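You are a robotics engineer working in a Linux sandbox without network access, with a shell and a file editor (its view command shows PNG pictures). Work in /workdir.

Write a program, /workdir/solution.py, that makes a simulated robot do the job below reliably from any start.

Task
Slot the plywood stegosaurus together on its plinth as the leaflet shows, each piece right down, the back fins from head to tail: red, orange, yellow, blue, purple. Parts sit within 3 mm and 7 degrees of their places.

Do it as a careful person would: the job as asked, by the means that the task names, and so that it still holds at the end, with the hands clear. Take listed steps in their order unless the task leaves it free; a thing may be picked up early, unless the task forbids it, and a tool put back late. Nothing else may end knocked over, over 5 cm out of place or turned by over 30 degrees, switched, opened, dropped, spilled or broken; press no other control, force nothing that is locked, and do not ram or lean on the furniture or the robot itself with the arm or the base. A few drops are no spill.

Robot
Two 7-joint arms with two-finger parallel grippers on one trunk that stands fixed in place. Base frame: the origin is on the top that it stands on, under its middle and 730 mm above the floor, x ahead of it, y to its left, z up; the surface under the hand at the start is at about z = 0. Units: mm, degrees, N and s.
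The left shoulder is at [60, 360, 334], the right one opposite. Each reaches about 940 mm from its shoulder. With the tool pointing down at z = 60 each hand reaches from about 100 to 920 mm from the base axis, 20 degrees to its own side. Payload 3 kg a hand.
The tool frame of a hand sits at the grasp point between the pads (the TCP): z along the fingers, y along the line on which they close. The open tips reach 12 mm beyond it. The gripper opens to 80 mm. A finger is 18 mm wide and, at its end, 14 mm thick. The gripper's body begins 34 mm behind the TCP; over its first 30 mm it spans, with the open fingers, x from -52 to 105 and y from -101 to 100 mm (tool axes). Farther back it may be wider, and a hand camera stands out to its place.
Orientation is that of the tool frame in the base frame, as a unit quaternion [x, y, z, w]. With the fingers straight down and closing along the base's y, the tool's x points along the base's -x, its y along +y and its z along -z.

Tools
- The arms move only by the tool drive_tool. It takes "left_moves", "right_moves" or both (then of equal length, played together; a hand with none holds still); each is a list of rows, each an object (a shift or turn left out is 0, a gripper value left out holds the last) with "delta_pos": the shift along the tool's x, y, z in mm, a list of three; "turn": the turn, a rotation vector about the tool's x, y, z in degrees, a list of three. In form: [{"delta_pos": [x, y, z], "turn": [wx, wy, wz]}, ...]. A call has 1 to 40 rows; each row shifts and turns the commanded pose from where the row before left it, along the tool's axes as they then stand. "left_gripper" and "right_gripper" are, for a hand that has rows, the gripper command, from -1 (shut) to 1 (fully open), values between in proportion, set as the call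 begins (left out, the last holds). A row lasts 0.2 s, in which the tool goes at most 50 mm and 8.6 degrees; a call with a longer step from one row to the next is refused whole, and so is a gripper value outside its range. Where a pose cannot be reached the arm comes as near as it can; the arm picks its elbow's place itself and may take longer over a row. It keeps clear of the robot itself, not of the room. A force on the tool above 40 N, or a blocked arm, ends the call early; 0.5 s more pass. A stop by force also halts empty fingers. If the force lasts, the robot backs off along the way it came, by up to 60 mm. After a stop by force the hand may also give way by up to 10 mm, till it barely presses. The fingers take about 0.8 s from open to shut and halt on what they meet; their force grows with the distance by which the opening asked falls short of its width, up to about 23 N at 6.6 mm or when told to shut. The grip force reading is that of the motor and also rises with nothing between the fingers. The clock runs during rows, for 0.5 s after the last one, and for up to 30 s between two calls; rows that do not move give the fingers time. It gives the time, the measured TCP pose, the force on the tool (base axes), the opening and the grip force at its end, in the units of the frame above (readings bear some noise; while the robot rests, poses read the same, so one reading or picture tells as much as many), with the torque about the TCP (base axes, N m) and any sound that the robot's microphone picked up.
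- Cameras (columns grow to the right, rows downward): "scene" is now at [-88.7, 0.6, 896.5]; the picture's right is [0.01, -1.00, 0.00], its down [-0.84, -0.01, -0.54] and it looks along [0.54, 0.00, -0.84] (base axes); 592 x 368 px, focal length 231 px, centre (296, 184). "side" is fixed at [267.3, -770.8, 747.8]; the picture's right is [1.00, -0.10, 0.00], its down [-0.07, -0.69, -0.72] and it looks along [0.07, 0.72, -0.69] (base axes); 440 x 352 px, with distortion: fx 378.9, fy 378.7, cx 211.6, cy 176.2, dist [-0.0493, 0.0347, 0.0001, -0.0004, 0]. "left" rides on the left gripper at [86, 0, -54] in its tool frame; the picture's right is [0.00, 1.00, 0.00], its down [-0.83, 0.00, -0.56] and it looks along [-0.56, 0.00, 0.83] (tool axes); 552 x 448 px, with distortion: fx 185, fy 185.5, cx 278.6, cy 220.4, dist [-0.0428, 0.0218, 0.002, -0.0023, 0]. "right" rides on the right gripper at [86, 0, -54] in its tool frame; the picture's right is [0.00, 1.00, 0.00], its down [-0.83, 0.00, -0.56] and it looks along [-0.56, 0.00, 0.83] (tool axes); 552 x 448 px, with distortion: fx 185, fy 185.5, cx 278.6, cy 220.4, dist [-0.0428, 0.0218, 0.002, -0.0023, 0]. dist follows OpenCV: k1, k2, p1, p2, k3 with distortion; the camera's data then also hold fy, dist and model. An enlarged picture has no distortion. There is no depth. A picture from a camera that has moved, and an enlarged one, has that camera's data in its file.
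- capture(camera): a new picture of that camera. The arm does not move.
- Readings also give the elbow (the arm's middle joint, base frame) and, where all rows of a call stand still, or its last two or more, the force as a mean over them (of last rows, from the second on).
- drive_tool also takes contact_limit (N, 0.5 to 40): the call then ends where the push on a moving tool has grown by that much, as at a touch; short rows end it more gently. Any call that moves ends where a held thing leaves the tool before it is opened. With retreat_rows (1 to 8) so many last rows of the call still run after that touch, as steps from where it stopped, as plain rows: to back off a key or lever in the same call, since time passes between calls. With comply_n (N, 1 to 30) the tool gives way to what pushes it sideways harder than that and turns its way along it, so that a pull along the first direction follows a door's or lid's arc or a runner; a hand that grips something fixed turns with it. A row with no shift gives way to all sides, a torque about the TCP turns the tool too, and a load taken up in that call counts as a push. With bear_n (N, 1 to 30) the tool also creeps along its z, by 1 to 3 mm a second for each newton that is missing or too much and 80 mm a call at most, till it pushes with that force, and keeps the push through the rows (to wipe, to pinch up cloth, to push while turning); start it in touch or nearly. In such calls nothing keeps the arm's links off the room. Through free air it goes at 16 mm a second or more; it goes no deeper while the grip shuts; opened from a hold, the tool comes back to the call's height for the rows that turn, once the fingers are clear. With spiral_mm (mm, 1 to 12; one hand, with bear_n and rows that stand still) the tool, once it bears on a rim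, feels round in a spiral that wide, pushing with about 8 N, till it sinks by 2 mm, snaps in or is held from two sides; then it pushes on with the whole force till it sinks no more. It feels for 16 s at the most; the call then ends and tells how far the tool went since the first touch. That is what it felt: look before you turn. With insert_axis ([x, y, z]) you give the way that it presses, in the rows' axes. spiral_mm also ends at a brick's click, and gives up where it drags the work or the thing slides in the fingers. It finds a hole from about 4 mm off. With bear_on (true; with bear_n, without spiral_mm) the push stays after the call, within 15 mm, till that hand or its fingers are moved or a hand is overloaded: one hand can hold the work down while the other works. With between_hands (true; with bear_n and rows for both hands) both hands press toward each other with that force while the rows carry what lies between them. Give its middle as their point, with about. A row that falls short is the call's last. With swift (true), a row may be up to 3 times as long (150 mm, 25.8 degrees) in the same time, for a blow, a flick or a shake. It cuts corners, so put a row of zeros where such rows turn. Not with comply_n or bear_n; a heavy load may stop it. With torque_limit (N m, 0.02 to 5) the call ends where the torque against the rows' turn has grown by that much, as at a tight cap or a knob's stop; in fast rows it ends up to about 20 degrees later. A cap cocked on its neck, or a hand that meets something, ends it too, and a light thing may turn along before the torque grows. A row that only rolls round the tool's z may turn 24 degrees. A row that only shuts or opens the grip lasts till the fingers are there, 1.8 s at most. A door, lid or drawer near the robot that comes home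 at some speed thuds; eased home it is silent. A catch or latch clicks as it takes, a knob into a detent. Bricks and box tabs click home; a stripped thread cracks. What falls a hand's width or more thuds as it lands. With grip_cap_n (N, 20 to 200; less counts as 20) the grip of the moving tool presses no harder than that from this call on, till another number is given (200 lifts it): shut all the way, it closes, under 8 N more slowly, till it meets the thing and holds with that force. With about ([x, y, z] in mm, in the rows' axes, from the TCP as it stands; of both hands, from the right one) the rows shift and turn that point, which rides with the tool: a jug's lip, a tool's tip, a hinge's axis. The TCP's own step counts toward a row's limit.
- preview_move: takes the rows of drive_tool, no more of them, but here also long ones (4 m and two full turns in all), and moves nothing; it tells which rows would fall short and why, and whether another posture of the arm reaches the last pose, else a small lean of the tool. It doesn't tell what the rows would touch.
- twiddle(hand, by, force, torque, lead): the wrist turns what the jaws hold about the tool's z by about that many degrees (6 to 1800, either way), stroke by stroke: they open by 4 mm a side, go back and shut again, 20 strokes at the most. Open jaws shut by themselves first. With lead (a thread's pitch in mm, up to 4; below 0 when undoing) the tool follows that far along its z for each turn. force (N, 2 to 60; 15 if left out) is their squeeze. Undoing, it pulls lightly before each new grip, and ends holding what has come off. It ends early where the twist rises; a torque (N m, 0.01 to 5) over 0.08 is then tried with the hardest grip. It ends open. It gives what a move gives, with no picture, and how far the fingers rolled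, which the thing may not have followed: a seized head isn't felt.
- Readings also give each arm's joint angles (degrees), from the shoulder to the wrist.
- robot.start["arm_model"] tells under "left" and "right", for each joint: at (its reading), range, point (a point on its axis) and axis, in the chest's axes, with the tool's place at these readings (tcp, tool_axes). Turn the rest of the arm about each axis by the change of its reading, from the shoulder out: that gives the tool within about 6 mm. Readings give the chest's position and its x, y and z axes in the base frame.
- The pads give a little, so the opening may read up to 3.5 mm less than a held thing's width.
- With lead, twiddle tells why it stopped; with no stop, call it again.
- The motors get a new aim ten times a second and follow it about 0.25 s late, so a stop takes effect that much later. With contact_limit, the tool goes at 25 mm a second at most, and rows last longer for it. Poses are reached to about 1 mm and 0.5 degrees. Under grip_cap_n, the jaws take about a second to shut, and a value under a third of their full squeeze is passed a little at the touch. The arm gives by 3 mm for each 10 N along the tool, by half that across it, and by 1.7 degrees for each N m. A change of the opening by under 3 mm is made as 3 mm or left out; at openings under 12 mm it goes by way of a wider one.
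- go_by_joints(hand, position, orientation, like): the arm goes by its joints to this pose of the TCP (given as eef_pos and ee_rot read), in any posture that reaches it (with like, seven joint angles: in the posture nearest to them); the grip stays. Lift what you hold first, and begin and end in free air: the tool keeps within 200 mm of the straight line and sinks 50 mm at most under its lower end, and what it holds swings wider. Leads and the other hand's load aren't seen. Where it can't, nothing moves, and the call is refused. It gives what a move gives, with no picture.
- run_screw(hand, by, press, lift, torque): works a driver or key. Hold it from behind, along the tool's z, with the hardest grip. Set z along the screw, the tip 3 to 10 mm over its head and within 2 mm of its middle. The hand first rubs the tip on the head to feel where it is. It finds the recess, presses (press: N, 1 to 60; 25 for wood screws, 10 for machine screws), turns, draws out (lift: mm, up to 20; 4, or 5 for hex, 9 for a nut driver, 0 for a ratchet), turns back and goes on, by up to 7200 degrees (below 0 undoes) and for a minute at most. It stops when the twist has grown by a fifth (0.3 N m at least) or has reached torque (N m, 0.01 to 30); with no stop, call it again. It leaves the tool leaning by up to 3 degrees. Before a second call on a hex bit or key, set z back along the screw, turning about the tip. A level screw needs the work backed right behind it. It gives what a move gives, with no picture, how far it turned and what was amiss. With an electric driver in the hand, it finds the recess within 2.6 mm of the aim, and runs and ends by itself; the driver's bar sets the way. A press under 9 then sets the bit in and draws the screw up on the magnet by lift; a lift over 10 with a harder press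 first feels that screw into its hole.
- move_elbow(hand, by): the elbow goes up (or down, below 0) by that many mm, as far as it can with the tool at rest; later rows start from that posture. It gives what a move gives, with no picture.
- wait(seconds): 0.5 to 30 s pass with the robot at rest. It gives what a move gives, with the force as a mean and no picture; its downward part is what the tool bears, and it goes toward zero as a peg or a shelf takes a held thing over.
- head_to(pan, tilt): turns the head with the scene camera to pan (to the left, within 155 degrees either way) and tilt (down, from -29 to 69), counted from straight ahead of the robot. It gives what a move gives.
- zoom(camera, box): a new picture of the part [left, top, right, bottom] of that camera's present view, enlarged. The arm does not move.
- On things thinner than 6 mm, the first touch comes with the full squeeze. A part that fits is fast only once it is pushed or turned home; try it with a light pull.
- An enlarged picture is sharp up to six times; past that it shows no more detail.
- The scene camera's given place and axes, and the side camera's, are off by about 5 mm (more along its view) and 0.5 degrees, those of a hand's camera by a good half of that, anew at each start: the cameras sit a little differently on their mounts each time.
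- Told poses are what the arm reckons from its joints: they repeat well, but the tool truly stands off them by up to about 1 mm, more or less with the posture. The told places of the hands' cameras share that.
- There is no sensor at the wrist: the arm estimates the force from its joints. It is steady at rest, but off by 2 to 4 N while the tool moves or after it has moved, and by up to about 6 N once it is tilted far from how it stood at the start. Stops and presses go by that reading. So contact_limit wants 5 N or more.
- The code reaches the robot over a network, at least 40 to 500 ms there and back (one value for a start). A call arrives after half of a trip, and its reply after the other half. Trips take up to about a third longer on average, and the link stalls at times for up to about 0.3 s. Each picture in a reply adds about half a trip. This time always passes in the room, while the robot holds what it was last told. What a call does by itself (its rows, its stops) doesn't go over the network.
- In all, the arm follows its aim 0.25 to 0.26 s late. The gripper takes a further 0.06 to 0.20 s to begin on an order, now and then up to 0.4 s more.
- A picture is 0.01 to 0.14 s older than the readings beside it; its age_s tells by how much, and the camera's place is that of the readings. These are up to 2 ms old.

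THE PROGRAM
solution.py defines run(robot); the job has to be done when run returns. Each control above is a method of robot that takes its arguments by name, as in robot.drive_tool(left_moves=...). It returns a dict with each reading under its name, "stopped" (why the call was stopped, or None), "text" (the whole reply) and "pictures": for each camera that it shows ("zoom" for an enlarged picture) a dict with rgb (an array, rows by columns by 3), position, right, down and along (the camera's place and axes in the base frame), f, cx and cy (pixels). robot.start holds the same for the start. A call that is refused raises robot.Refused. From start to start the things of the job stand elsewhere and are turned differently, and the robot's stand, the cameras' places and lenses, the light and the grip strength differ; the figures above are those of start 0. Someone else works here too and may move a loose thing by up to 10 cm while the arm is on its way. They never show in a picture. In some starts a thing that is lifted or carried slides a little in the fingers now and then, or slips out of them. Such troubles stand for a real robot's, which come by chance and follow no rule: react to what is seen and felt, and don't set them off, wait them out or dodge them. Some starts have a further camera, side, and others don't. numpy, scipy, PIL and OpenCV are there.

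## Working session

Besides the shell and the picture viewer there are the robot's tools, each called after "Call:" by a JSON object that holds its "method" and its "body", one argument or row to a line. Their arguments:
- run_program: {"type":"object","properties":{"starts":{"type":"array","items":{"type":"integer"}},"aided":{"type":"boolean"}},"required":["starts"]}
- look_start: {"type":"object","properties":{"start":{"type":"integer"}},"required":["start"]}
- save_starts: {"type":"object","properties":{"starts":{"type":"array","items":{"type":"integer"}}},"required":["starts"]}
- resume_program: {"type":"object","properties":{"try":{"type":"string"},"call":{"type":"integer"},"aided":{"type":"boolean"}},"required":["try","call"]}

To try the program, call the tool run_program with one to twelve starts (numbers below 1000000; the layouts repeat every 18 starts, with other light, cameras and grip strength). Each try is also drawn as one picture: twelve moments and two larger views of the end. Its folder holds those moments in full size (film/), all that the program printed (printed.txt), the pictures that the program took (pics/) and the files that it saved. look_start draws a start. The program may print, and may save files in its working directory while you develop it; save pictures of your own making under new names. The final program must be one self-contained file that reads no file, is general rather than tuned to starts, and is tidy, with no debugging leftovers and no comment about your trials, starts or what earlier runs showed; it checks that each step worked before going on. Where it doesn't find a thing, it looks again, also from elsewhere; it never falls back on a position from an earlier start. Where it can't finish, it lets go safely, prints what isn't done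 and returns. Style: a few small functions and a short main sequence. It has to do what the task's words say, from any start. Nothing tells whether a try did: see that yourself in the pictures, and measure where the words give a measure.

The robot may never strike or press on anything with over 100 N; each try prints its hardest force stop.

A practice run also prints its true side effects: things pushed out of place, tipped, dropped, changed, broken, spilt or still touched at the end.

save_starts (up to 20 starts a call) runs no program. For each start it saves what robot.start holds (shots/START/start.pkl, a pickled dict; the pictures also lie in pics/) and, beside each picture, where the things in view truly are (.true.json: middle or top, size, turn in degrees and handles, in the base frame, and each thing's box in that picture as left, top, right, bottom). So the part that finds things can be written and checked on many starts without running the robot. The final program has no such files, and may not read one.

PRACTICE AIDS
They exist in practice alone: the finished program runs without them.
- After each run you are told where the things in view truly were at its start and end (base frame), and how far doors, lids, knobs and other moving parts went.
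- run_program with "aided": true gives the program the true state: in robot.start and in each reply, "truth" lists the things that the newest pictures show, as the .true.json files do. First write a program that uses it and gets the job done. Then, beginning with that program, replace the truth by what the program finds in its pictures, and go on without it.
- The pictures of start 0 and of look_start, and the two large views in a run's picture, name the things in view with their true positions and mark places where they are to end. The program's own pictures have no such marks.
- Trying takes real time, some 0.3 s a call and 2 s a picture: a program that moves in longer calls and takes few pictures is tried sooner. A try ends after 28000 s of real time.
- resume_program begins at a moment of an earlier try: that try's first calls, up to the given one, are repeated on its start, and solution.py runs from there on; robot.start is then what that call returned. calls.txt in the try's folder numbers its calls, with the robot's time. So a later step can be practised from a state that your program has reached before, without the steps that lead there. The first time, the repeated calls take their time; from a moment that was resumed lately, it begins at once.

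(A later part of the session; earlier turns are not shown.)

```bash
cd /workdir && cat dev/p1_geometry.py dev/p2_vision.py
```

```text
"""Slots the plywood stegosaurus together: legs, body, then the fins from head to tail.

Every piece is a flat outline 9 mm thick. Its pose is found by laying that outline over
the pictures, in the rack, in the fingers and on the model. Poses are 4 x 4 matrices.
"""
from contextlib import suppress
from copy import copy
from functools import cache
from itertools import product
from typing import NamedTuple

import cv2
import numpy as np
from scipy.spatial import cKDTree
from scipy.spatial.transform import Rotation


class Trouble(Exception):
    """A step did not work out."""


class Lost(Exception):
    """Trying again will not help."""


# ---------------------------------------------------------------- poses

def shift(x=0.0, y=0.0, z=0.0):
    pose = np.eye(4)
    pose[:3, 3] = x, y, z
    return pose


def turn(x=0.0, y=0.0, z=0.0):
    """The turn by a rotation vector in degrees."""
    pose = np.eye(4)
    pose[:3, :3] = Rotation.from_rotvec([x, y, z], degrees=True).as_matrix()
    return pose


inv = np.linalg.inv
norm = np.linalg.norm


def put(pose, points):
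    return np.asarray(points) @ pose[:3, :3].T + pose[:3, 3]


def offset(a, b):
    """The shift and the rotation vector that lead from pose a to pose b, in a's axes."""
    step = inv(a) @ b
    return step[:3, 3], Rotation.from_matrix(step[:3, :3]).as_rotvec(degrees=True)


def near(a, b, mm, degrees):
    moved, turned = offset(a, b)
    return norm(moved) < mm and norm(turned) < degrees


def yaw_of(pose):
    return np.degrees(np.arctan2(pose[1, 0], pose[0, 0]))


def raised(pose, mm):
    return shift(z=mm) @ pose


def line(a, b, count=None):
    """Poses from a to b, which differ in place only."""
    step = (b - a)[:3, 3]
    return [shift(*(t * step)) @ a for t in np.linspace(0, 1, count or int(norm(step) / 7) + 2)]


# ---------------------------------------------------------------- shapes

class Solid:
    """A counter-clockwise outline in x and z, drawn out to y = -half and y = half."""

    def __init__(self, outline, half=4.5, colour=None, spacing=1.5, grooves=()):
        self.outline = np.array(outline, float)
        self.half, self.colour = half, colour
        self.sides = np.roll(self.outline, -1, 0) - self.outline
        x, z = self.outline.T
        self.corners = np.array([np.c_[x, np.full(len(x), y), z] for y in (-half, half)])
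        self.normals = np.c_[self.sides[:, 1], 0 * x, -self.sides[:, 0]] / norm(self.sides, axis=1)[:, None]
        self.height = z.max()
        self.middle = np.array([0, 0, self.height / 2])
        self.radius = norm(self.corners - self.middle, axis=2).max()
        self.samples = np.concatenate([sample_edge(*edge, spacing) for edge in self._edges(grooves)])
        self.patches = np.array(list(self._patches()))
        self.origin = self.outline.min(0) - 30
        free = np.ones((2 * (np.ptp(self.outline, axis=0)[::-1] + 60)).astype(int), np.uint8)
        cv2.fillPoly(free, [np.round(2 * (self.outline - self.origin)).astype(np.int32)], 0)
        self.field = np.subtract(*(cv2.distanceTransform(side, cv2.DIST_L2, 5) for side in (free, 1 - free))) / 2

    def _edges(self, grooves):
        """Each edge as its two ends and the normals of the two faces that meet in it."""
        for i, normal in enumerate(self.normals):
            for rim, y in zip(self.corners, (-1, 1)):
                yield rim[i], rim[(i + 1) % len(rim)], normal, (0, y, 0)
            yield *self.corners[:, i], normal, self.normals[i - 1]
        for rim in np.array(grooves, float):
            for a, b in zip(rim, np.roll(rim, -1, 0)):
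                yield a, b, (0, 0, 1), np.cross((0, 0, 1), b - a) / norm(b - a)

    def _patches(self):
        """Bits of the surface, each as a point and its normal times its area."""
        contour = self.outline.astype(np.float32)
        cell = np.sqrt(cv2.contourArea(contour) / 50)
        low, high = self.outline.min(0) + cell / 2, self.outline.max(0)
        for x in np.arange(low[0], high[0], cell):
            for z in np.arange(low[1], high[1], cell):
                if cv2.pointPolygonTest(contour, (x, z), False) > 0:
                    yield from (((x, s * self.half, z), (0, s * cell ** 2, 0)) for s in (-1, 1))
        across = max(2, round(2 * self.half / cell))
        for (x, z), side, normal in zip(self.outline, self.sides, self.normals):
            count = round(norm(side) / cell)
            for t in (np.arange(count) + 0.5) / max(count, 1):
                for y in self.half * ((2 * np.arange(across) + 1) / across - 1):
                    yield (x + t * side[0], y, z + t * side[1]), normal * norm(side) * 2 * self.half / count / across

    @cache
    def skin(self, spacing):
        """Points all over its surface."""
        rim = [start + t * side for start, side in zip(self.outline, self.sides)
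               for t in np.linspace(0, 1, int(norm(side) / spacing) + 1, endpoint=False)]
        face = np.argwhere(self.field[::2 * spacing, ::2 * spacing] < -1)[:, ::-1] * spacing + self.origin
        levels = np.linspace(-self.half, self.half, int(2 * self.half / spacing) + 2)
        return np.array([(x, y, z) for x, z in rim for y in levels] + [(x, y, z) for x, z in face for y in levels[[0, -1]]])

    def distance(self, points):
        """How far points in its own frame lie outside it, up to some 30 mm."""
        cells = (2 * (points[..., ::2] - self.origin) + 0.5).clip(0, np.array(self.field.shape[::-1]) - 1).astype(int)
        flat, across = self.field[cells[..., 1], cells[..., 0]], abs(points[..., 1]) - self.half
        return np.where((flat > 0) & (across > 0), np.hypot(flat, across), np.maximum(flat, across))

    def hides(self, points, eye):
        """Which of the points it hides from the eye, both in its own frame."""
        ray = eye - points
        rise = np.where(abs(ray[:, 1:2]) < 1e-9, 1e-9, ray[:, 1:2])
        span = np.sort(([-self.half, self.half] - points[:, 1:2]) / rise, axis=1).clip(0, 1)
        flat = ray[:, None, ::2]
        to_corner = self.outline - points[:, None, ::2]
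        scale = cross2(flat, self.sides) + 1e-12
        on_ray, on_side = cross2(to_corner, self.sides) / scale, cross2(to_corner, flat) / scale
        crossed = (on_side >= 0) & (on_side < 1) & (on_ray > span[:, :1])
        entered = (crossed & (on_ray < span[:, 1:])).any(1) | (crossed.sum(1) % 2 == 1)
        return entered & (span[:, 1] > span[:, 0])


def sample_edge(a, b, first, second, spacing):
    length = norm(b - a)
    count = max(2, round(length / spacing))
    along = (np.arange(count) + 0.75) / (count + 0.5)
    return [(a + t * (b - a), (b - a) / length, first, second) for t in along]


def cross2(a, b):
    return a[..., 0] * b[..., 1] - a[..., 1] * b[..., 0]


def mirrored(half):
    return half + [(-x, z) for x, z in half[::-1] if x]


def notch(x, bottom, mouth):
    """A 9.7 mm slot with an eased mouth, cut down from above or up from below."""
    s = np.sign(mouth - bottom)
    wall = [(6.85, mouth), (4.85, mouth - 3 * s), (4.85, bottom)]
    return [(x + s * u, z) for u, z in mirrored(wall)]


def fin(colour, scale):
    lobe = [(scale * x, 14 + scale * z) for x, z in ((38.1, 22.4), (28, 53.7), (7.7, 33.4), (0, 17.9))]
    return Solid(notch(0, 14, 0) + mirrored([(19, 0), (20, 14)] + lobe), colour=colour)


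FIN_SCALES = {'red': 0.7, 'orange': 0.86, 'yellow': 1.0, 'blue': 0.93, 'purple': 0.77}
BACK_SLOTS = [(-84, 49, 65), (-42, 68, 84), (0, 74, 90), (42, 68, 84), (84, 49, 65)]
BACK = [notch(*slot) for slot in BACK_SLOTS]
LEG = Solid(mirrored([(8, 50), (17, 38), (17, 0), (38.5, 0), (40, 1.5), (40, 50), (34, 80), (22, 99),
                      (6.85, 99), (4.85, 96), (4.85, 79)]), colour='teal')
BODY = Solid([(-165, 17), (-158, 9), (-105, 13), (-75, 0), *notch(-50, 20, 0), *notch(50, 20, 0), (75, 0),
              (105, 14), (140, 25), (170, 44), (135, 41), (108, 51), *BACK[4], (63, 77), *BACK[3], (21, 89),
              *BACK[2], (-21, 89), *BACK[1], (-63, 77), *BACK[0], (-108, 51), (-128, 37), (-160, 28)],
             colour='green', spacing=2)
PLINTH = Solid([(-120, 0), (120, 0), (120, 30), (-120, 30)], half=65, colour='slate', spacing=2.5,
               grooves=[[(x - 4.87, -40.5, 30), (x + 4.87, -40.5, 30), (x + 4.87, 40.5, 30), (x - 4.87, 40.5, 30)]
                        for x in (-50, 50)])
PADS = Solid([(-9, -5.9), (9, -5.9), (9, 8.95), (-9, 8.95)], half=49.5, colour='slate', spacing=0.4)
PADS.samples = np.array([(p, along, *normals) for p, along, *normals in PADS.samples
                         if (42 < abs(p[1]) < 47.5 and p[0] * p[2] > 0) or (abs(along[2]) and -4.5 < p[2] < 7)])
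FINGER = Solid([(0.3, -7), (8, -36), (30, -36), (30, -22), (16, -4), (16, 13), (0.3, 13)], half=10, spacing=50)
PALM = Solid([(-19, -100), (19, -100), (19, -33), (-19, -33)], half=102, spacing=50)

SOLIDS = {'front legs': LEG, 'hind legs': LEG, 'body': BODY, **{c: fin(c, k) for c, k in FIN_SCALES.items()}}
LEG_FLOOR = 16
BODY_FLOOR = LEG_FLOOR + 79 - 20
SEATS = {'front legs': shift(-50, 0, LEG_FLOOR) @ turn(z=90), 'hind legs': shift(50, 0, LEG_FLOOR) @ turn(z=90),
         'body': shift(z=BODY_FLOOR),
         **{c: shift(x, 0, BODY_FLOOR + z - 14) @ turn(z=90) for c, (x, z, _) in zip(FIN_SCALES, BACK_SLOTS)}}
RACK_FLOOR, RACK_TOP = 12, 24

RACKS = {solid: Solid(mirrored([(x, 0), (x, RACK_TOP)]), half=30, spacing=50)
         for solid, x in zip(SOLIDS.values(), (50, 50, 80, 35, 35, 35, 35, 35))}

TIP = Solid([(0, -6), (9, -9), (14, -20), (14, -34), (26.5, -34), (26.5, -21), (14, -4), (14, 9.5), (0, 9.5)], half=9.3)
HAND = [Solid(mirrored([(31, -100), (31, -60), (19, -55), (19, -34)]), half=102, spacing=50),
        Solid([(-54, -80), (105, -80), (105, -38), (-54, -40)], half=19, spacing=50),
        Solid(mirrored([(46, -190), (46, -100)]), half=46, spacing=50)]


def box_round(pose, solid, margin):
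    return put(pose, solid.corners).reshape(-1, 1, 3) + margin * np.array(list(product((-1, 1), repeat=3)))


def hand_parts(tool, gap):
    return [(TIP, tool @ turn(z=a) @ shift(gap / 2)) for a in (90, -90)] + [(part, tool) for part in HAND]


@cache
def hand_skin(gap):
    return np.concatenate([put(pose, part.skin(5 if part is TIP else 9)) for part, pose in hand_parts(np.eye(4), gap)])


def clearance(points, poses, things, top=0.0):
    """For each of the poses, how far the points that ride with it stay off the things and the top, up to 25 mm."""
    poses, points = np.reshape(poses, (-1, 4, 4)), points.astype(np.float32)
    least = np.minimum((poses[:, 2, :3] @ points.T + poses[:, 2, 3:]).min(1) - top, 25)
    span = norm(points, axis=1).max()
    for solid, place in things:
        local = (inv(place) @ poses).astype(np.float32)
        close = np.flatnonzero((norm(local[:, :3, 3] - solid.middle, axis=1) < span + solid.radius + 25) & (least > -9))
        for part in np.array_split(close, len(close) // 200 + 1):
            moved = points @ local[part, :3, :3].transpose(0, 2, 1) + local[part, None, :3, 3]
            least[part] = np.minimum(least[part], solid.distance(moved).min(1))
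    return least

# ---------------------------------------------------------------- vision

PAINTS = {'red': (2, 11, 0.45), 'orange': (22, 8, 0.64), 'yellow': (46, 11, 0.66), 'green': (104, 42, 0.28),
          'teal': (172, 22, 0.25), 'blue': (228, 12, 0.40), 'purple': (290, 42, 0.28)}


def frame_of(picture):
    pose = shift(*picture['position'])
    pose[:3, :3] = Rotation.from_matrix([picture[k] for k in ('right', 'down', 'along')]).as_matrix().T
    return pose


def white_of(picture):
    """The colour of the bare top and walls as this camera shows it."""
    pixels = picture['rgb'].reshape(-1, 3).astype(float)
    low, high = pixels.min(1), pixels.max(1)
    pale = pixels[(low > np.percentile(low, 55)) & (high < 245) & (low > 0.6 * high)]
    return np.median(pale / pale.mean(1, keepdims=True), 0) * np.median(pale)


def lookup(image, spots):
    spots = spots.astype(np.float32)
    return cv2.remap(image, spots[..., 0], spots[..., 1], cv2.INTER_LINEAR)


class View:
    """A picture, the place it was taken from, and the solids known to stand in the way."""

    def __init__(self, picture, white, pose, blockers=()):
        self.pose, self.blockers = pose, list(blockers)
        self.focal, self.centre = picture['f'], np.array([picture['cx'], picture['cy']]) - 0.5
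        self.image = cv2.GaussianBlur((picture['rgb'] / white).astype(np.float32), (0, 0), 0.7)
        self.size = np.array(self.image.shape[1::-1])
        self.hsv = cv2.cvtColor(cv2.GaussianBlur(self.image, (0, 0), 0.6), cv2.COLOR_RGB2HSV)
        self.masks = {}

    def project(self, points):
        local = put(inv(self.pose), points)
        return local[..., :2] / np.maximum(local[..., 2:], 1) * self.focal + self.centre

    def mask(self, colour):
        if colour not in self.masks:
            hue, saturation, value = cv2.split(self.hsv)
            if colour == 'slate':
                red, _, blue = cv2.split(cv2.blur(self.image, (3, 3)))
                hit = (saturation * value < 0.15) & ((value < 0.45) | (value < 0.75) & (blue > 1.05 * red))
            else:
                middle, width, least = PAINTS[colour]
                hit = (abs((hue - middle + 180) % 360 - 180) < width) & (saturation > least) & (saturation * value > 0.04)
            self.masks[colour] = hit.astype(np.float32)
        return self.masks[colour]

    def without(self, solid):
        """The same view for measuring a solid that was taken as standing in the way."""
        view = copy(self)
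        view.blockers = [blocker for blocker in self.blockers if blocker[0] is not solid]
        return view

    def account_for(self, things):
        """Takes known things as standing in the way, and their colour as explained."""
        self.blockers += things
        for solid, pose in self.blockers:
            if solid is LEG and (put(inv(self.pose) @ pose, solid.corners)[..., 2] > 20).all():
                for rim in self.project(put(pose, solid.corners)).astype(np.int32):
                    cv2.fillPoly(self.mask(solid.colour), [rim], 0.3)
                    cv2.polylines(self.mask(solid.colour), [rim], True, 0.3, int(4 * self.focal / norm(self.pose[:3, 3] - pose[:3, 3])) + 2)

    def shows(self, points, blockers=()):
        spots = self.project(points)
        shown = ((spots > 4) & (spots < self.size - 5)).all(1)
        for solid, pose in (*self.blockers, *blockers):
            back = inv(pose)
            shown[shown] = ~solid.hides(put(back, points[shown]), put(back, self.pose[:3, 3]))
        return shown


class Edges:
    """The edges of a solid at a pose, and where a view shows them within so many mm of there."""

    def __init__(self, view, solid, pose, reach, floor=-np.inf):
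        eye = put(inv(pose), view.pose[:3, 3])
        points, along, first, second = solid.samples.transpose(1, 0, 2)
        facing = [np.sum((eye - points) * normal, 1) > 0 for normal in (first, second)]
        outer = facing[0] != facing[1]
        keep = (outer | (facing[0] & (np.sum(first * second, 1) < 0.96))) & (put(pose, points)[:, 2] > floor)
        outside = put(pose, points + 0.1 * (first + second))
        keep[keep] = view.shows(outside[keep], [(solid, pose)])
        behind = eye + 4 * (points + 0.4 * (first + second) - eye)[keep]
        self.view, self.points, self.outer = view, points[keep], outer[keep] & ~solid.hides(behind, eye)
        self.scale = view.focal / norm(eye - self.points, axis=1)
        self.spots = view.project(put(pose, self.points))
        tangents = view.project(put(pose, self.points + 0.1 * along[keep])) - self.spots
        self.lengths = (norm(tangents, axis=1) / 0.1 / self.scale).clip(0, 1)
        self.normals = tangents[:, ::-1] * (1, -1) / (norm(tangents, axis=1)[:, None] + 1e-9)
        self.normals *= np.sign(np.sum((view.project(outside[keep]) - self.spots) * self.normals, 1))[:, None]
        self.weights = np.zeros(0)
        if keep.any():
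            self.reach = float(np.clip(reach * np.median(self.scale), 1.5, 45))
            self._seek(view.mask(solid.colour))

    def _seek(self, mask):
        steps = np.arange(-np.ceil(self.reach) - 3, np.ceil(self.reach) + 3.1, 0.5)
        lines = self.spots[:, None] + steps[:, None] * self.normals[:, None]
        aside = self.normals[:, None, ::-1] * (1, -1)
        profile = sum(lookup(self.view.image, lines + k * aside) for k in (-1.5, 0, 1.5)) / 3
        paint = lookup(mask, lines)
        slope = norm(profile[:, 6:-4] - profile[:, 4:-6], axis=2)
        before, top, after = slope[:, :-2], slope[:, 1:-1], slope[:, 2:]
        inner, outer = paint[:, 1:-11], paint[:, 11:-1]
        peaks = top * (top >= after) * (top > before) * inner
        likely = np.where(self.outer[:, None], 1 - 0.85 * outer, outer) * np.exp(-(steps[6:-6] / self.reach) ** 2)
        best = np.arange(len(top)), (np.sqrt(peaks) * likely).argmax(1)
        bend = np.minimum(before - 2 * top + after, -1e-6)[best]
        found = steps[6:-6][best[1]] + (0.25 * (before - after)[best] / bend).clip(-0.5, 0.5)
        self.credit = 1 - 0.5 * outer[best]
        self.spots = self.spots + found[:, None] * self.normals
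        self.weights = ((peaks * (likely > 0.01))[best] / 0.08 - 0.15).clip(0, 1) * self.lengths

    def misses(self, pose):
        return np.sum((self.view.project(put(pose, self.points)) - self.spots) * self.normals, 1)

    def support(self, pose):
        """The share of the outline that the picture bears out, in the direction where that is least."""
        close = (abs(self.misses(pose)) < 0.8 + 0.25 * self.scale) & (self.weights > 0.1 * self.lengths)
        angles = np.radians(np.arange(0, 180, 10))
        shares = (self.normals @ [np.cos(angles), np.sin(angles)]) ** 2 * (self.lengths * self.outer)[:, None]
        return ((close * self.credit @ shares + 2) / (shares.sum(0) + 2)).min() * min(1, close.sum() / 30)


def nudge(step):
    return shift(*step[:3]) @ turn(*step[3:])


def fit(views, solid, guess, spread, reach=4.0, floor=-np.inf, start=None):
    """The pose near the guess that lays the solid's edges on those seen, and its support.

    The spread tells how far the guess may be off: in mm along, and degrees about, the solid's axes.
    """
    pose, spread = guess if start is None else start, np.array(spread, float)
    for reach in np.maximum(reach * np.array([1, 0.7, 0.45, 0.25, 0.12, 0]), 0.5):
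        seen = [edges for edges in (Edges(v, solid, pose, reach, floor) for v in views) if edges.weights.sum() > 5]
        if not seen:
            return guess, 0.0
        for _ in range(3):
            normal, pull = np.diag(spread ** -2), np.concatenate(offset(guess, pose)) / spread ** 2
            for edges in seen:
                miss = edges.misses(pose)
                slope = np.array([edges.misses(pose @ nudge(step)) - miss for step in 0.01 * np.eye(6)]) / 0.01
                noise = 0.25 * edges.reach
                weights = edges.weights / (1 + (miss / noise) ** 2) / (2 * noise ** 2)
                normal, pull = normal + slope * weights @ slope.T, pull + slope @ (weights * miss)
            pose = pose @ nudge(-np.linalg.solve(normal, pull))
    return pose, max(edges.support(pose) for edges in seen)


def agreement(view, solid, pose):
    """How much of the solid's edges the view shows just where they should be."""
    edges = Edges(view, solid, pose, 0.5)
    return np.sum(edges.weights * (abs(edges.misses(pose)) < 1))


def best_of(fits, views, solid):
    return max(fits, key=lambda result: sum(agreement(view, solid, result[0]) for view in views))


def around(step, axes='xy'):
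    """No shift, and shifts by a step either way along these axes."""
    return sorted(set(product(*((-step, 0, step) if axis in axes else (0,) for axis in 'xyz'))))


def settle(views, solid, guess, spread, reach, steps, floor=-np.inf):
    """The fit that the views bear out best, of those begun at these steps from the guess."""
    return best_of([fit(views, solid, guess, spread, reach, floor, guess @ shift(*step)) for step in steps], views, solid)


def cover(view, solid, poses, floor):
    """For each pose, the solid's area in the picture that has its colour, less the rest of that area."""
    points, faces = solid.patches.transpose(1, 0, 2).astype(np.float32)
    local = (inv(view.pose) @ poses).astype(np.float32)
    spots = points @ local[:, :3, :3].transpose(0, 2, 1) + local[:, None, :3, 3]
    depth = np.maximum(spots[..., 2], 20)
    area = -np.einsum('mkj,mkj->mk', faces @ local[:, :3, :3].transpose(0, 2, 1), spots) / depth ** 3
    area *= (area > 0) & (poses[:, 2, :3] @ points.T + poses[:, 2, 3:] > floor)
    others = sum(view.mask(colour) for colour in PAINTS if colour != solid.colour)
    worth = 2 * view.mask(solid.colour) - 1 + 0.6 * others
    return np.sum(area * lookup(worth, spots[..., :2] / depth[..., None] * view.focal + view.centre), 1)


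def band(view, solid, poses, floor=None):
    """The same for a solid seen edge-on: how well its width, row by row, is that of the coloured band."""
    rows = np.arange(3, view.size[1] - 3, 5)
    local = inv(poses) @ view.pose
    across = (inv(view.pose) @ poses[0])[:3, 1]
    down = (rows - view.centre[1]) / view.focal
    rays = np.c_[-(across[1] * down + across[2]) / across[0], down, np.ones(len(rows))]
    columns = (rays[:, :1] + np.linspace(-0.16, 0.16, 321)) * view.focal + view.centre[0]
    seen = lookup(view.mask(solid.colour), np.stack([columns, rows[:, None] + 0 * columns], 2)).sum(1) / 1000
    flat = (rays @ local[:, :3, :3].transpose(0, 2, 1))[:, :, None, ::2].astype(np.float32)
    to_corner = (solid.outline - local[:, None, None, 0:3:2, 3]).astype(np.float32)
    scale = cross2(flat, solid.sides.astype(np.float32)) + 1e-9
    depth, on_side = cross2(to_corner, solid.sides) / scale, cross2(to_corner, flat) / scale
    width = 2 * solid.half / np.where((on_side >= 0) & (on_side < 1) & (depth > 0), depth, np.inf).min(2)
    shown = (width > 0) | (seen > 0)
    return np.sum(shown / (1 + abs(width - seen) / 0.01), 1) / np.maximum(shown.sum(1), 1)


def search(view, solid, poses, spread, floor=-np.inf, rate=cover):
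    """Fits the solid from the most promising of many poses; gives (pose, support), the best first."""
    if not len(poses):
        return []
    scores = np.concatenate([rate(view, solid, part, floor) for part in np.array_split(poses, len(poses) // 500 + 1)])
    marks = solid.radius * np.array([(0.7, 0, 0.7, 1 / solid.radius), (-0.7, 0, 0.7, 1 / solid.radius)])
    ends, found = poses @ marks.T, []
    while len(found) < 6 and scores.max() > 0:
        best = scores.argmax()
        found.append(fit([view], solid, poses[best], spread, max(4, solid.radius / 15), floor))
        scores[norm(ends - ends[best], axis=1).max(1) < 0.12 * solid.radius] = 0
    return sorted(found, key=lambda result: -result[1])


def placings(view, solid, stance, low, high, turns):
    """Poses of the solid in a stance all over a patch of the top, wherever its colour is near."""
    step = max(3, solid.radius / 20)
    x, y = np.meshgrid(np.arange(low[0], high[0], step), np.arange(low[1], high[1], step))
    core = put(stance, solid.middle)
    places = np.stack([x, y, np.full(x.shape, core[2])], 2)
    size = int(12 * view.focal / norm(view.pose[:3, 3] - places.mean((0, 1)))) | 1
    places = places[lookup(cv2.blur(view.mask(solid.colour), (size, size)), view.project(places)) > 0.2]
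    poses = np.array([turn(z=yaw) @ shift(*-core) @ stance for yaw in turns]) + np.zeros((len(places), 1, 4, 4))
    poses[:, :, :3, 3] += places[:, None]
    return poses.reshape(-1, 4, 4)


def stains(view, solid, spot, leaflet_y):
    """Places near a spot of the top where the view shows much of the solid's colour, the likeliest first.

    Places far off and to the left of leaflet_y are left out: the leaflet shows the same colours.
    """
    reach = np.arange(-420, 421, 3)
    places = np.stack([*np.meshgrid(spot[0] + reach, spot[1] + reach), np.full((len(reach),) * 2, 20)], 2)
    size = int(solid.radius / 3) | 1
    share = cv2.blur((lookup(view.mask(solid.colour), view.project(places)) > 0.5).astype(np.float32), (size, size))
    share *= np.exp(-(norm(places[..., :2] - spot[:2], axis=2) / 450) ** 2)
    share *= (places[..., 0] > -110) & (places[..., 0] < np.where(places[..., 1] > leaflet_y, 560, 740))
    found = []
    while len(found) < 2 and share.max() > 0.05:
        found.append((share.max(), places.reshape(-1, 3)[share.argmax()]))
        share[norm(places - found[-1][1], axis=2) < solid.radius + 40] = 0
    return found


def tumble(views, solid, spot, seat):
    """The pose at which the views show a solid that lies or leans any way near the spot, or is in its seat."""
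    rng, reach = np.random.default_rng(0), solid.radius + 70
    cloud = rng.uniform((-reach, -reach, 0), (reach, reach, 210), (400, 500, 3)) + (*spot[:2], 0)
    votes = sum(lookup(view.mask(solid.colour), view.project(cloud)) for view in views)
    cloud = cloud[votes >= np.sort(votes, None)[-60] - 0.2]
    turns = Rotation.concatenate([Rotation.random(2500, random_state=rng), Rotation.from_euler(
        'xz', np.c_[rng.choice((-90, 90), 1500), rng.uniform(0, 360, 1500)], degrees=True)])
    middles = rng.choice(cloud, len(turns)) + turns.apply(solid.middle - rng.choice(solid.patches[:, 0], len(turns)))

    def rate(turns, middles):
        poses = np.tile(np.eye(4), (len(turns), 1, 1))
        poses[:, :3, :3], poses[:, :3, 3] = turns.as_matrix(), middles - turns.apply(solid.middle)
        poses[:, 2, 3] = np.maximum(poses[:, 2, 3], -(poses[:, 2, :3] @ solid.corners.reshape(-1, 3).T).min(1))
        return poses, sum(cover(view, solid, poses, -np.inf) for view in views)

    best = np.argsort(-rate(turns, middles)[1])[:60]
    for count, scale in zip((60, 50, 40, 30, 24, 18, 14, 12, 10, 10), np.geomspace(0.25, 0.025, 10)):
        parents = np.repeat(best[:count], 40)
        noise = scale * rng.normal(size=(len(parents), 6)) * (np.arange(len(parents)) % 40 > 0)[:, None]
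        turns = turns[parents] * Rotation.from_rotvec(noise[:, :3] * (1, 40 / max(solid.radius, 40), 40 / max(solid.radius, 40)))
        middles = middles[parents] + 25 * noise[:, 3:]
        poses, scores = rate(turns, middles)
        best = scores.reshape(count, 40).argmax(1) + 40 * np.arange(count)
        best = best[np.argsort(-scores[best])]
    flips = [poses[best[0]] @ shift(*solid.middle) @ turn(*axis) @ shift(*-solid.middle) for axis in 180 * np.eye(3)]
    pose, _ = best_of([fit(views, solid, pose, (6,) * 6, 4) for pose in (*poses[best[:5]], *flips, seat)], views, solid)
    return fit(views, solid, pose, (6,) * 6, 2)


class Camera:
    """Takes enlarged pictures of chosen places, from the head or from a hand."""

    def __init__(self, robot, name, arm=None):
        self.robot, self.name, self.arm = robot, name, arm
        self.lens = robot.start['pictures'][name]
        self.white = white_of(self.lens)
        self.told = self.mount = inv(self.carrier()) @ frame_of(self.lens)

    def carrier(self):
        return self.arm.pose if self.arm else np.eye(4)

    def look(self, points=None, blockers=()):
        """A view of the points, or of everything."""
        size = np.array(self.lens['rgb'].shape[1::-1])
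        low, high = 0 * size, size
        if self.arm:
            self.arm.note(self.robot.wait(seconds=0.5))
        if points is not None:
            local = put(inv(self.carrier() @ self.mount), np.reshape(points, (-1, 3)))
            spots = local[:, :2] / np.maximum(local[:, 2:], 10) * self.lens['f'] + (self.lens['cx'], self.lens['cy'])
            low, high = (spots.min(0) - 10).clip(0, size - 60), (spots.max(0) + 10).clip(60, size)
        picture = self.robot.zoom(camera=self.name, box=[int(v) for v in (*low, *high)])['pictures']['zoom']
        if self.arm:
            self.arm.pose[:3, :3] = (frame_of(picture) @ inv(self.told))[:3, :3]
            fingers = [(FINGER, self.arm.pose @ turn(z=a) @ shift(self.arm.gap / 2)) for a in (90, -90)]
            blockers = [*blockers, *fingers, (PALM, self.arm.pose)]
        else:
            self.mount = frame_of(picture)
        return View(picture, self.white, self.carrier() @ self.mount, blockers)

    def calibrate(self):
        """Finds how the camera truly sits on the hand from how it shows the open pads against the bare wall."""
        views, rest = [], self.arm.aim
        for lean in (45, 30):
            self.arm.slide(rest @ turn(y=-lean))
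            views.append(self.look(box_round(self.arm.pose, PADS, 8)))
            views[-1].pose, views[-1].blockers = self.mount, []
        self.arm.slide(rest)
        pads, support = settle(views, PADS, np.eye(4), (4, 4, 4, 0.3, 0.05, 0.3), 4, around(5, 'xyz'))
        log('  pads', support)  #D
        if support > 0.7:
            self.mount = inv(pads) @ self.mount
```

```bash
cd /workdir && cat dev/p3_arm.py
```

```text
# ---------------------------------------------------------------- arms

HAND_BALLS = np.array([(0, y, -55, 24) for y in (-80, -40, 0, 40, 80)] +
                      [(0, 0, -3, 16), (88, 0, -58, 22), (-40, 0, -62, 24)], float)
LINK_RADII = np.array([62, 62, 62, 62, 55, 52, 50, 50, 52, 52, 52, 52, 48, 50], float)
MAST = np.array([(0, 0, z, 45) for z in range(0, 900, 50)], float)
TOO_COSTLY = 60
DOWN = turn(y=180)


class Arm:
    """One arm's kinematics, for many postures at once, and its moves."""

    def __init__(self, robot, hand):
        self.robot, self.hand = robot, hand
        model, chest = robot.start['arm_model'][hand], np.array(robot.start['chest position'])
        self.zero, self.limits = np.radians(model['at']), np.radians(model['range']).T
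        self.points = np.array(model['point']) + chest
        self.axes = np.array(model['axis']) / norm(model['axis'], axis=1)[:, None]
        self.home = shift(*(chest + model['tcp']))
        self.home[:3, :3] = Rotation.from_matrix(np.transpose(model['tool_axes'])).as_matrix()
        self.side = np.sign(self.points[0, 1])
        self.base = np.array([(*self.points[0, :2], z, 78) for z in range(40, 360, 60)])
        self.seeds = np.random.default_rng(0).uniform(*self.limits, (160, 7)) * (0.7, 1, 0.5, 1, 1, 1, 1)
        self.berth = shift(330, self.side * 620, 340) @ DOWN
        postures, ok = self.solve(self.berth, self.seeds, 35)
        self.rest = min(postures[ok], key=lambda posture: abs(posture[2::2]).sum())
        self.note(robot.start)
        self.aim = self.pose

    def note(self, reply):
        self.pose = shift(*reply[self.hand + '_eef_pos'])
        self.pose[:3, :3] = Rotation.from_quat(reply[self.hand + '_ee_rot']).as_matrix()
        self.posture = np.radians(reply[self.hand + '_joint angles'])
        self.gap = reply[self.hand + '_finger_gap']
        self.force = np.array(reply[self.hand + '_wrist_force'])  #D
        self.stopped = reply['stopped']
        if self.stopped and 'as much as was asked' not in self.stopped: log('    STOP', self.hand, self.stopped, self.pose[:3, 3], self.gap, self.force, reply['clock'], reply.get('sound'))  #D

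    def forward(self, postures):
        """The tool's poses, and each joint's point and axis."""
        axes_now, place = np.eye(3)[None], np.zeros((len(postures), 3))
        points, axes = [], []
        for point, axis, angle in zip(self.points, self.axes, (postures - self.zero).T[..., None, None]):
            points.append(axes_now @ point + place)
            axes.append(axes_now @ axis + 0 * place)
            spin = np.cross(np.eye(3), axis)
            axes_now = axes_now @ (np.eye(3) + np.sin(angle) * spin + (1 - np.cos(angle)) * (spin @ spin))
            place = points[-1] - axes_now @ point
        links = np.tile(np.eye(4), (len(postures), 1, 1))
        links[:, :3, :3], links[:, :3, 3] = axes_now, place
        return links @ self.home, np.stack(points, 1), np.stack(axes, 1)

    def solve(self, goal, postures, rounds):
        """Draws the postures to the goal; tells which got there."""
        for _ in range(rounds):
            tools, points, axes = self.forward(postures)
            twist = Rotation.from_matrix(goal[:3, :3] @ tools[:, :3, :3].transpose(0, 2, 1)).as_rotvec()
            miss = np.c_[(goal[:3, 3] - tools[:, :3, 3]) / 300, twist]
            slope = np.concatenate([np.cross(axes, tools[:, None, :3, 3] - points) / 300, axes], 2)
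            pull = np.linalg.solve(slope.transpose(0, 2, 1) @ slope + 1e-3 * np.eye(6), miss[..., None])
            step = (slope @ pull)[..., 0]
            step /= np.maximum(1, 2 * abs(step).max(1, keepdims=True))
            postures = (postures + step).clip(self.limits[0] + 0.02, self.limits[1] - 0.02)
        return postures, norm(miss, axis=1) < 3e-3

    def balls(self, postures, load=()):
        """Balls (x, y, z, radius) that cover the links, then the hand and its load."""
        tools, points, axes = self.forward(postures)
        shoulder, upper, elbow, wrist = (points[:, j] for j in (0, 2, 3, 4))
        fore = axes[:, 4] * np.sign(np.sum(axes[:, 4] * (wrist - elbow), 1, keepdims=True))
        tcp, down = tools[:, :3, 3], tools[:, :3, 2]
        links = [(shoulder + upper) / 2, (shoulder + 3 * upper) / 4, elbow + 40 * axes[:, 3], elbow - 40 * axes[:, 3],
                 wrist - 300 * fore, wrist - 210 * fore, wrist - 120 * fore + 45 * axes[:, 5],
                 wrist - 120 * fore - 45 * axes[:, 5], wrist + 55 * axes[:, 5], wrist - 55 * axes[:, 5], wrist,
                 tcp - 207 * down, tcp - 255 * down, tcp - 140 * down]
        carried = np.array([*HAND_BALLS, *load])
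        centres = np.concatenate([np.stack(links, 1), tcp[:, None] + carried[:, :3] @ tools[:, :3, :3].transpose(0, 2, 1)], 1)
        radii = np.broadcast_to(np.r_[LINK_RADII, carried[:, 3]][:, None], (*centres.shape[:2], 1))
        return np.concatenate([centres, radii], 2)

    def slide(self, goal, speed=30.0, gap=None, **options):
        """Takes the tool straight to the goal, at so many mm a row; tells whether nothing stopped it."""
        if gap is not None:
            options[self.hand + '_gripper'] = gap / 40 - 1
        self.note(self.robot.drive_tool(**{self.hand + '_moves': rows_between(self.aim, goal, speed)}, **options))
        self.aim = self.pose if self.stopped or not near(self.pose, goal, 12, 6) else goal
        return not self.stopped

    def move(self, goal, speed=30.0, **options):
        """The same where the way should be free."""
        if not self.slide(goal, speed, **options) or not near(self.pose, goal, 4, 3):
            raise Trouble(f'the {self.hand} hand did not get there ({self.stopped})')

    def reaches(self, poses):
        """Whether the robot would let the tool go through these poses from where it is."""
        rows = [row for a, b in zip([self.aim, *poses], poses) for row in rows_between(a, b, 25, 40 // len(poses))]
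        text = self.robot.preview_move(**{self.hand + '_moves': rows})['text']
        if 'every row is in reach' not in text: log('    PREVIEW', len(rows), text[:300])  #D
        return 'every row is in reach' in text

    def steer(self, goal, mm, degrees):
        """Goes to the goal and takes out what the readings still show amiss."""
        self.move(goal, speed=6)
        for _ in range(4):
            if not near(self.pose, goal, mm, degrees):
                self.move(self.aim @ nudge(0.5 * np.concatenate(offset(self.pose, goal))))

    def grip(self, gap):
        self.slide(self.aim, gap=gap)

    def swing(self, posture):
        """Takes the arm to the posture by its joints, else the tool straight there; tells whether it went."""
        goal = self.forward(posture[None])[0][0]
        try:
            self.note(self.robot.go_by_joints(
                hand=self.hand, position=goal[:3, 3].tolist(), like=np.degrees(posture).tolist(),
                orientation=Rotation.from_matrix(goal[:3, :3]).as_quat().tolist()))
            self.aim = self.pose if self.stopped else goal
        except self.robot.Refused:
            log('    REFUSED', self.hand, goal[:3, 3], np.degrees(posture))  #D
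            if not self.reaches([goal]):
                return False
            self.slide(goal)
        if self.stopped:
            raise Trouble(f'the {self.hand} arm was stopped on its way ({self.stopped})')
        return True


def rows_between(start, goal, speed, most=40):
    moved, turned = offset(start, goal)
    count = int(min(most, max(1, np.ceil(norm(moved) / speed), np.ceil(norm(turned) / 7))))
    return [{'delta_pos': (turn(*(-turned * i / count))[:3, :3] @ moved / count).tolist(),
             'turn': (turned / count).tolist()} for i in range(count)]


def least_gap(balls, others):
    gaps = norm(balls[:, :, None, :3] - others[:, :3], axis=3) - others[:, 3]
    return gaps.min(2) - balls[..., 3]


class Planner:
    """Chooses postures and ways that keep an arm off its stops, the walls, the other arm and the things.

    The other arm, the things and the load (in the tool's frame) are given as balls.
    """

    def __init__(self, arm, load, other, things):
        self.arm, self.load, self.other, self.things = arm, load, other, things

    def strains(self, postures, meeting=False, passing=False):
        """A cost for each thing to keep off, by posture.

        At a meeting the two hands may come close; in passing, the hand and its load keep well over everything.
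        """
        arm, balls = self.arm, self.arm.balls(postures, self.load if passing else ())
        x, y, z, radius = balls.transpose(2, 0, 1)
        count = len(LINK_RADII) - 1 if meeting else None
        apart = least_gap(balls[:, :count], np.r_[arm.base * (1, -1, 1, 1), self.other[:count]]).min(1)
        own = least_gap(balls[:, 5:], arm.base).min(1)
        walls = np.minimum(least_gap(balls, MAST), np.minimum(760 - x, 850 - abs(y)) - radius).min(1)
        leaflet = (np.maximum(0.87 * (450 - x) + 0.5 * z, z - 275) - radius).min(1)
        clear = np.minimum(least_gap(balls, self.things), z - radius - (115 if passing else 40))
        links, hand = (part.min(1) for part in np.split(clear, [len(LINK_RADII)], 1))
        margins = np.degrees(np.minimum(postures - arm.limits[0], arm.limits[1] - postures))
        return np.array([((wanted - have).clip(0) / scale) ** 2 for have, wanted, scale in (
            (apart, 85, 6), (apart, 130, 40), (own, 65, 12), (walls, 50, 5), (leaflet, 20, 20), (links, 20, 4),
            (hand, 20 if passing else -np.inf, 6), (np.degrees(postures[:, 3]), 60, 8),
            *((margin, 14, 4) for margin in margins.T))])

    def postures(self, poses, meeting=False):
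        """The postures at the first pose from which the arm follows the others, and their costs."""
        first, ok = self.arm.solve(poses[0], np.r_[[self.arm.posture, self.arm.rest], self.arm.seeds], 35)
        first = now = first[ok]
        if not len(first):
            return first, np.zeros(0)
        costs = self.strains(first, meeting).sum(0)
        for pose in poses[1:]:
            later, ok = self.arm.solve(pose, now, 8)
            costs = np.maximum(costs, self.strains(later, meeting).sum(0) + np.where(ok, 0, np.inf))
            costs += 2 * (abs(later - now).max(1) - 0.4).clip(0)
            now = later
        return first[costs < TOO_COSTLY], costs[costs < TOO_COSTLY]

    def cost(self, poses, meeting=False):
        return self.postures(poses, meeting)[1].min(initial=np.inf)

    def route(self, goal):
        """Postures a short swing apart that lead to the goal and come no nearer to anything than its ends do."""
        rng, start = np.random.default_rng(1), self.arm.posture
        best, via, spread = np.inf, (start + goal) / 2, 0.0
        for _ in range(200):
            trial = (via + spread * rng.normal(size=7)).clip(*self.arm.limits)
            way = np.r_[np.linspace(start, trial, 14), np.linspace(trial, goal, 14)]
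            strains = self.strains(way, passing=True)
            excess = (strains - strains[:, [0, -1]].max(1, keepdims=True)).clip(0).sum(0)
            total = excess.max() + excess.mean() + 0.5 * norm(np.diff(way, axis=0), axis=1).sum()
            if total < best:
                best, via, worst = total, trial, excess.max()
            if worst < 0.5:
                break
            spread = rng.uniform(0.05, 0.6)
        if worst > 0.5: log('    route', worst)  #D
        legs = [(start, via), (via, goal)] if spread else [(start, goal)]
        return [step for a, b in legs for step in np.linspace(a, b, int(abs(b - a).max() / 0.6) + 2)[1:] if worst < 4]

    def go(self, goal):
        """Takes the arm to a posture, planning anew whenever it strays; tells whether it got there."""
        for _ in range(3):
            for step in (steps := self.route(goal)):
                if not self.arm.swing(step):
                    return False
                if step is not steps[-1] and abs(self.arm.posture - step).max() > 0.25:
                    log('    STRAYED', np.degrees(self.arm.posture - step))  #D
                    break
            else:
                return bool(steps)
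        return False
```

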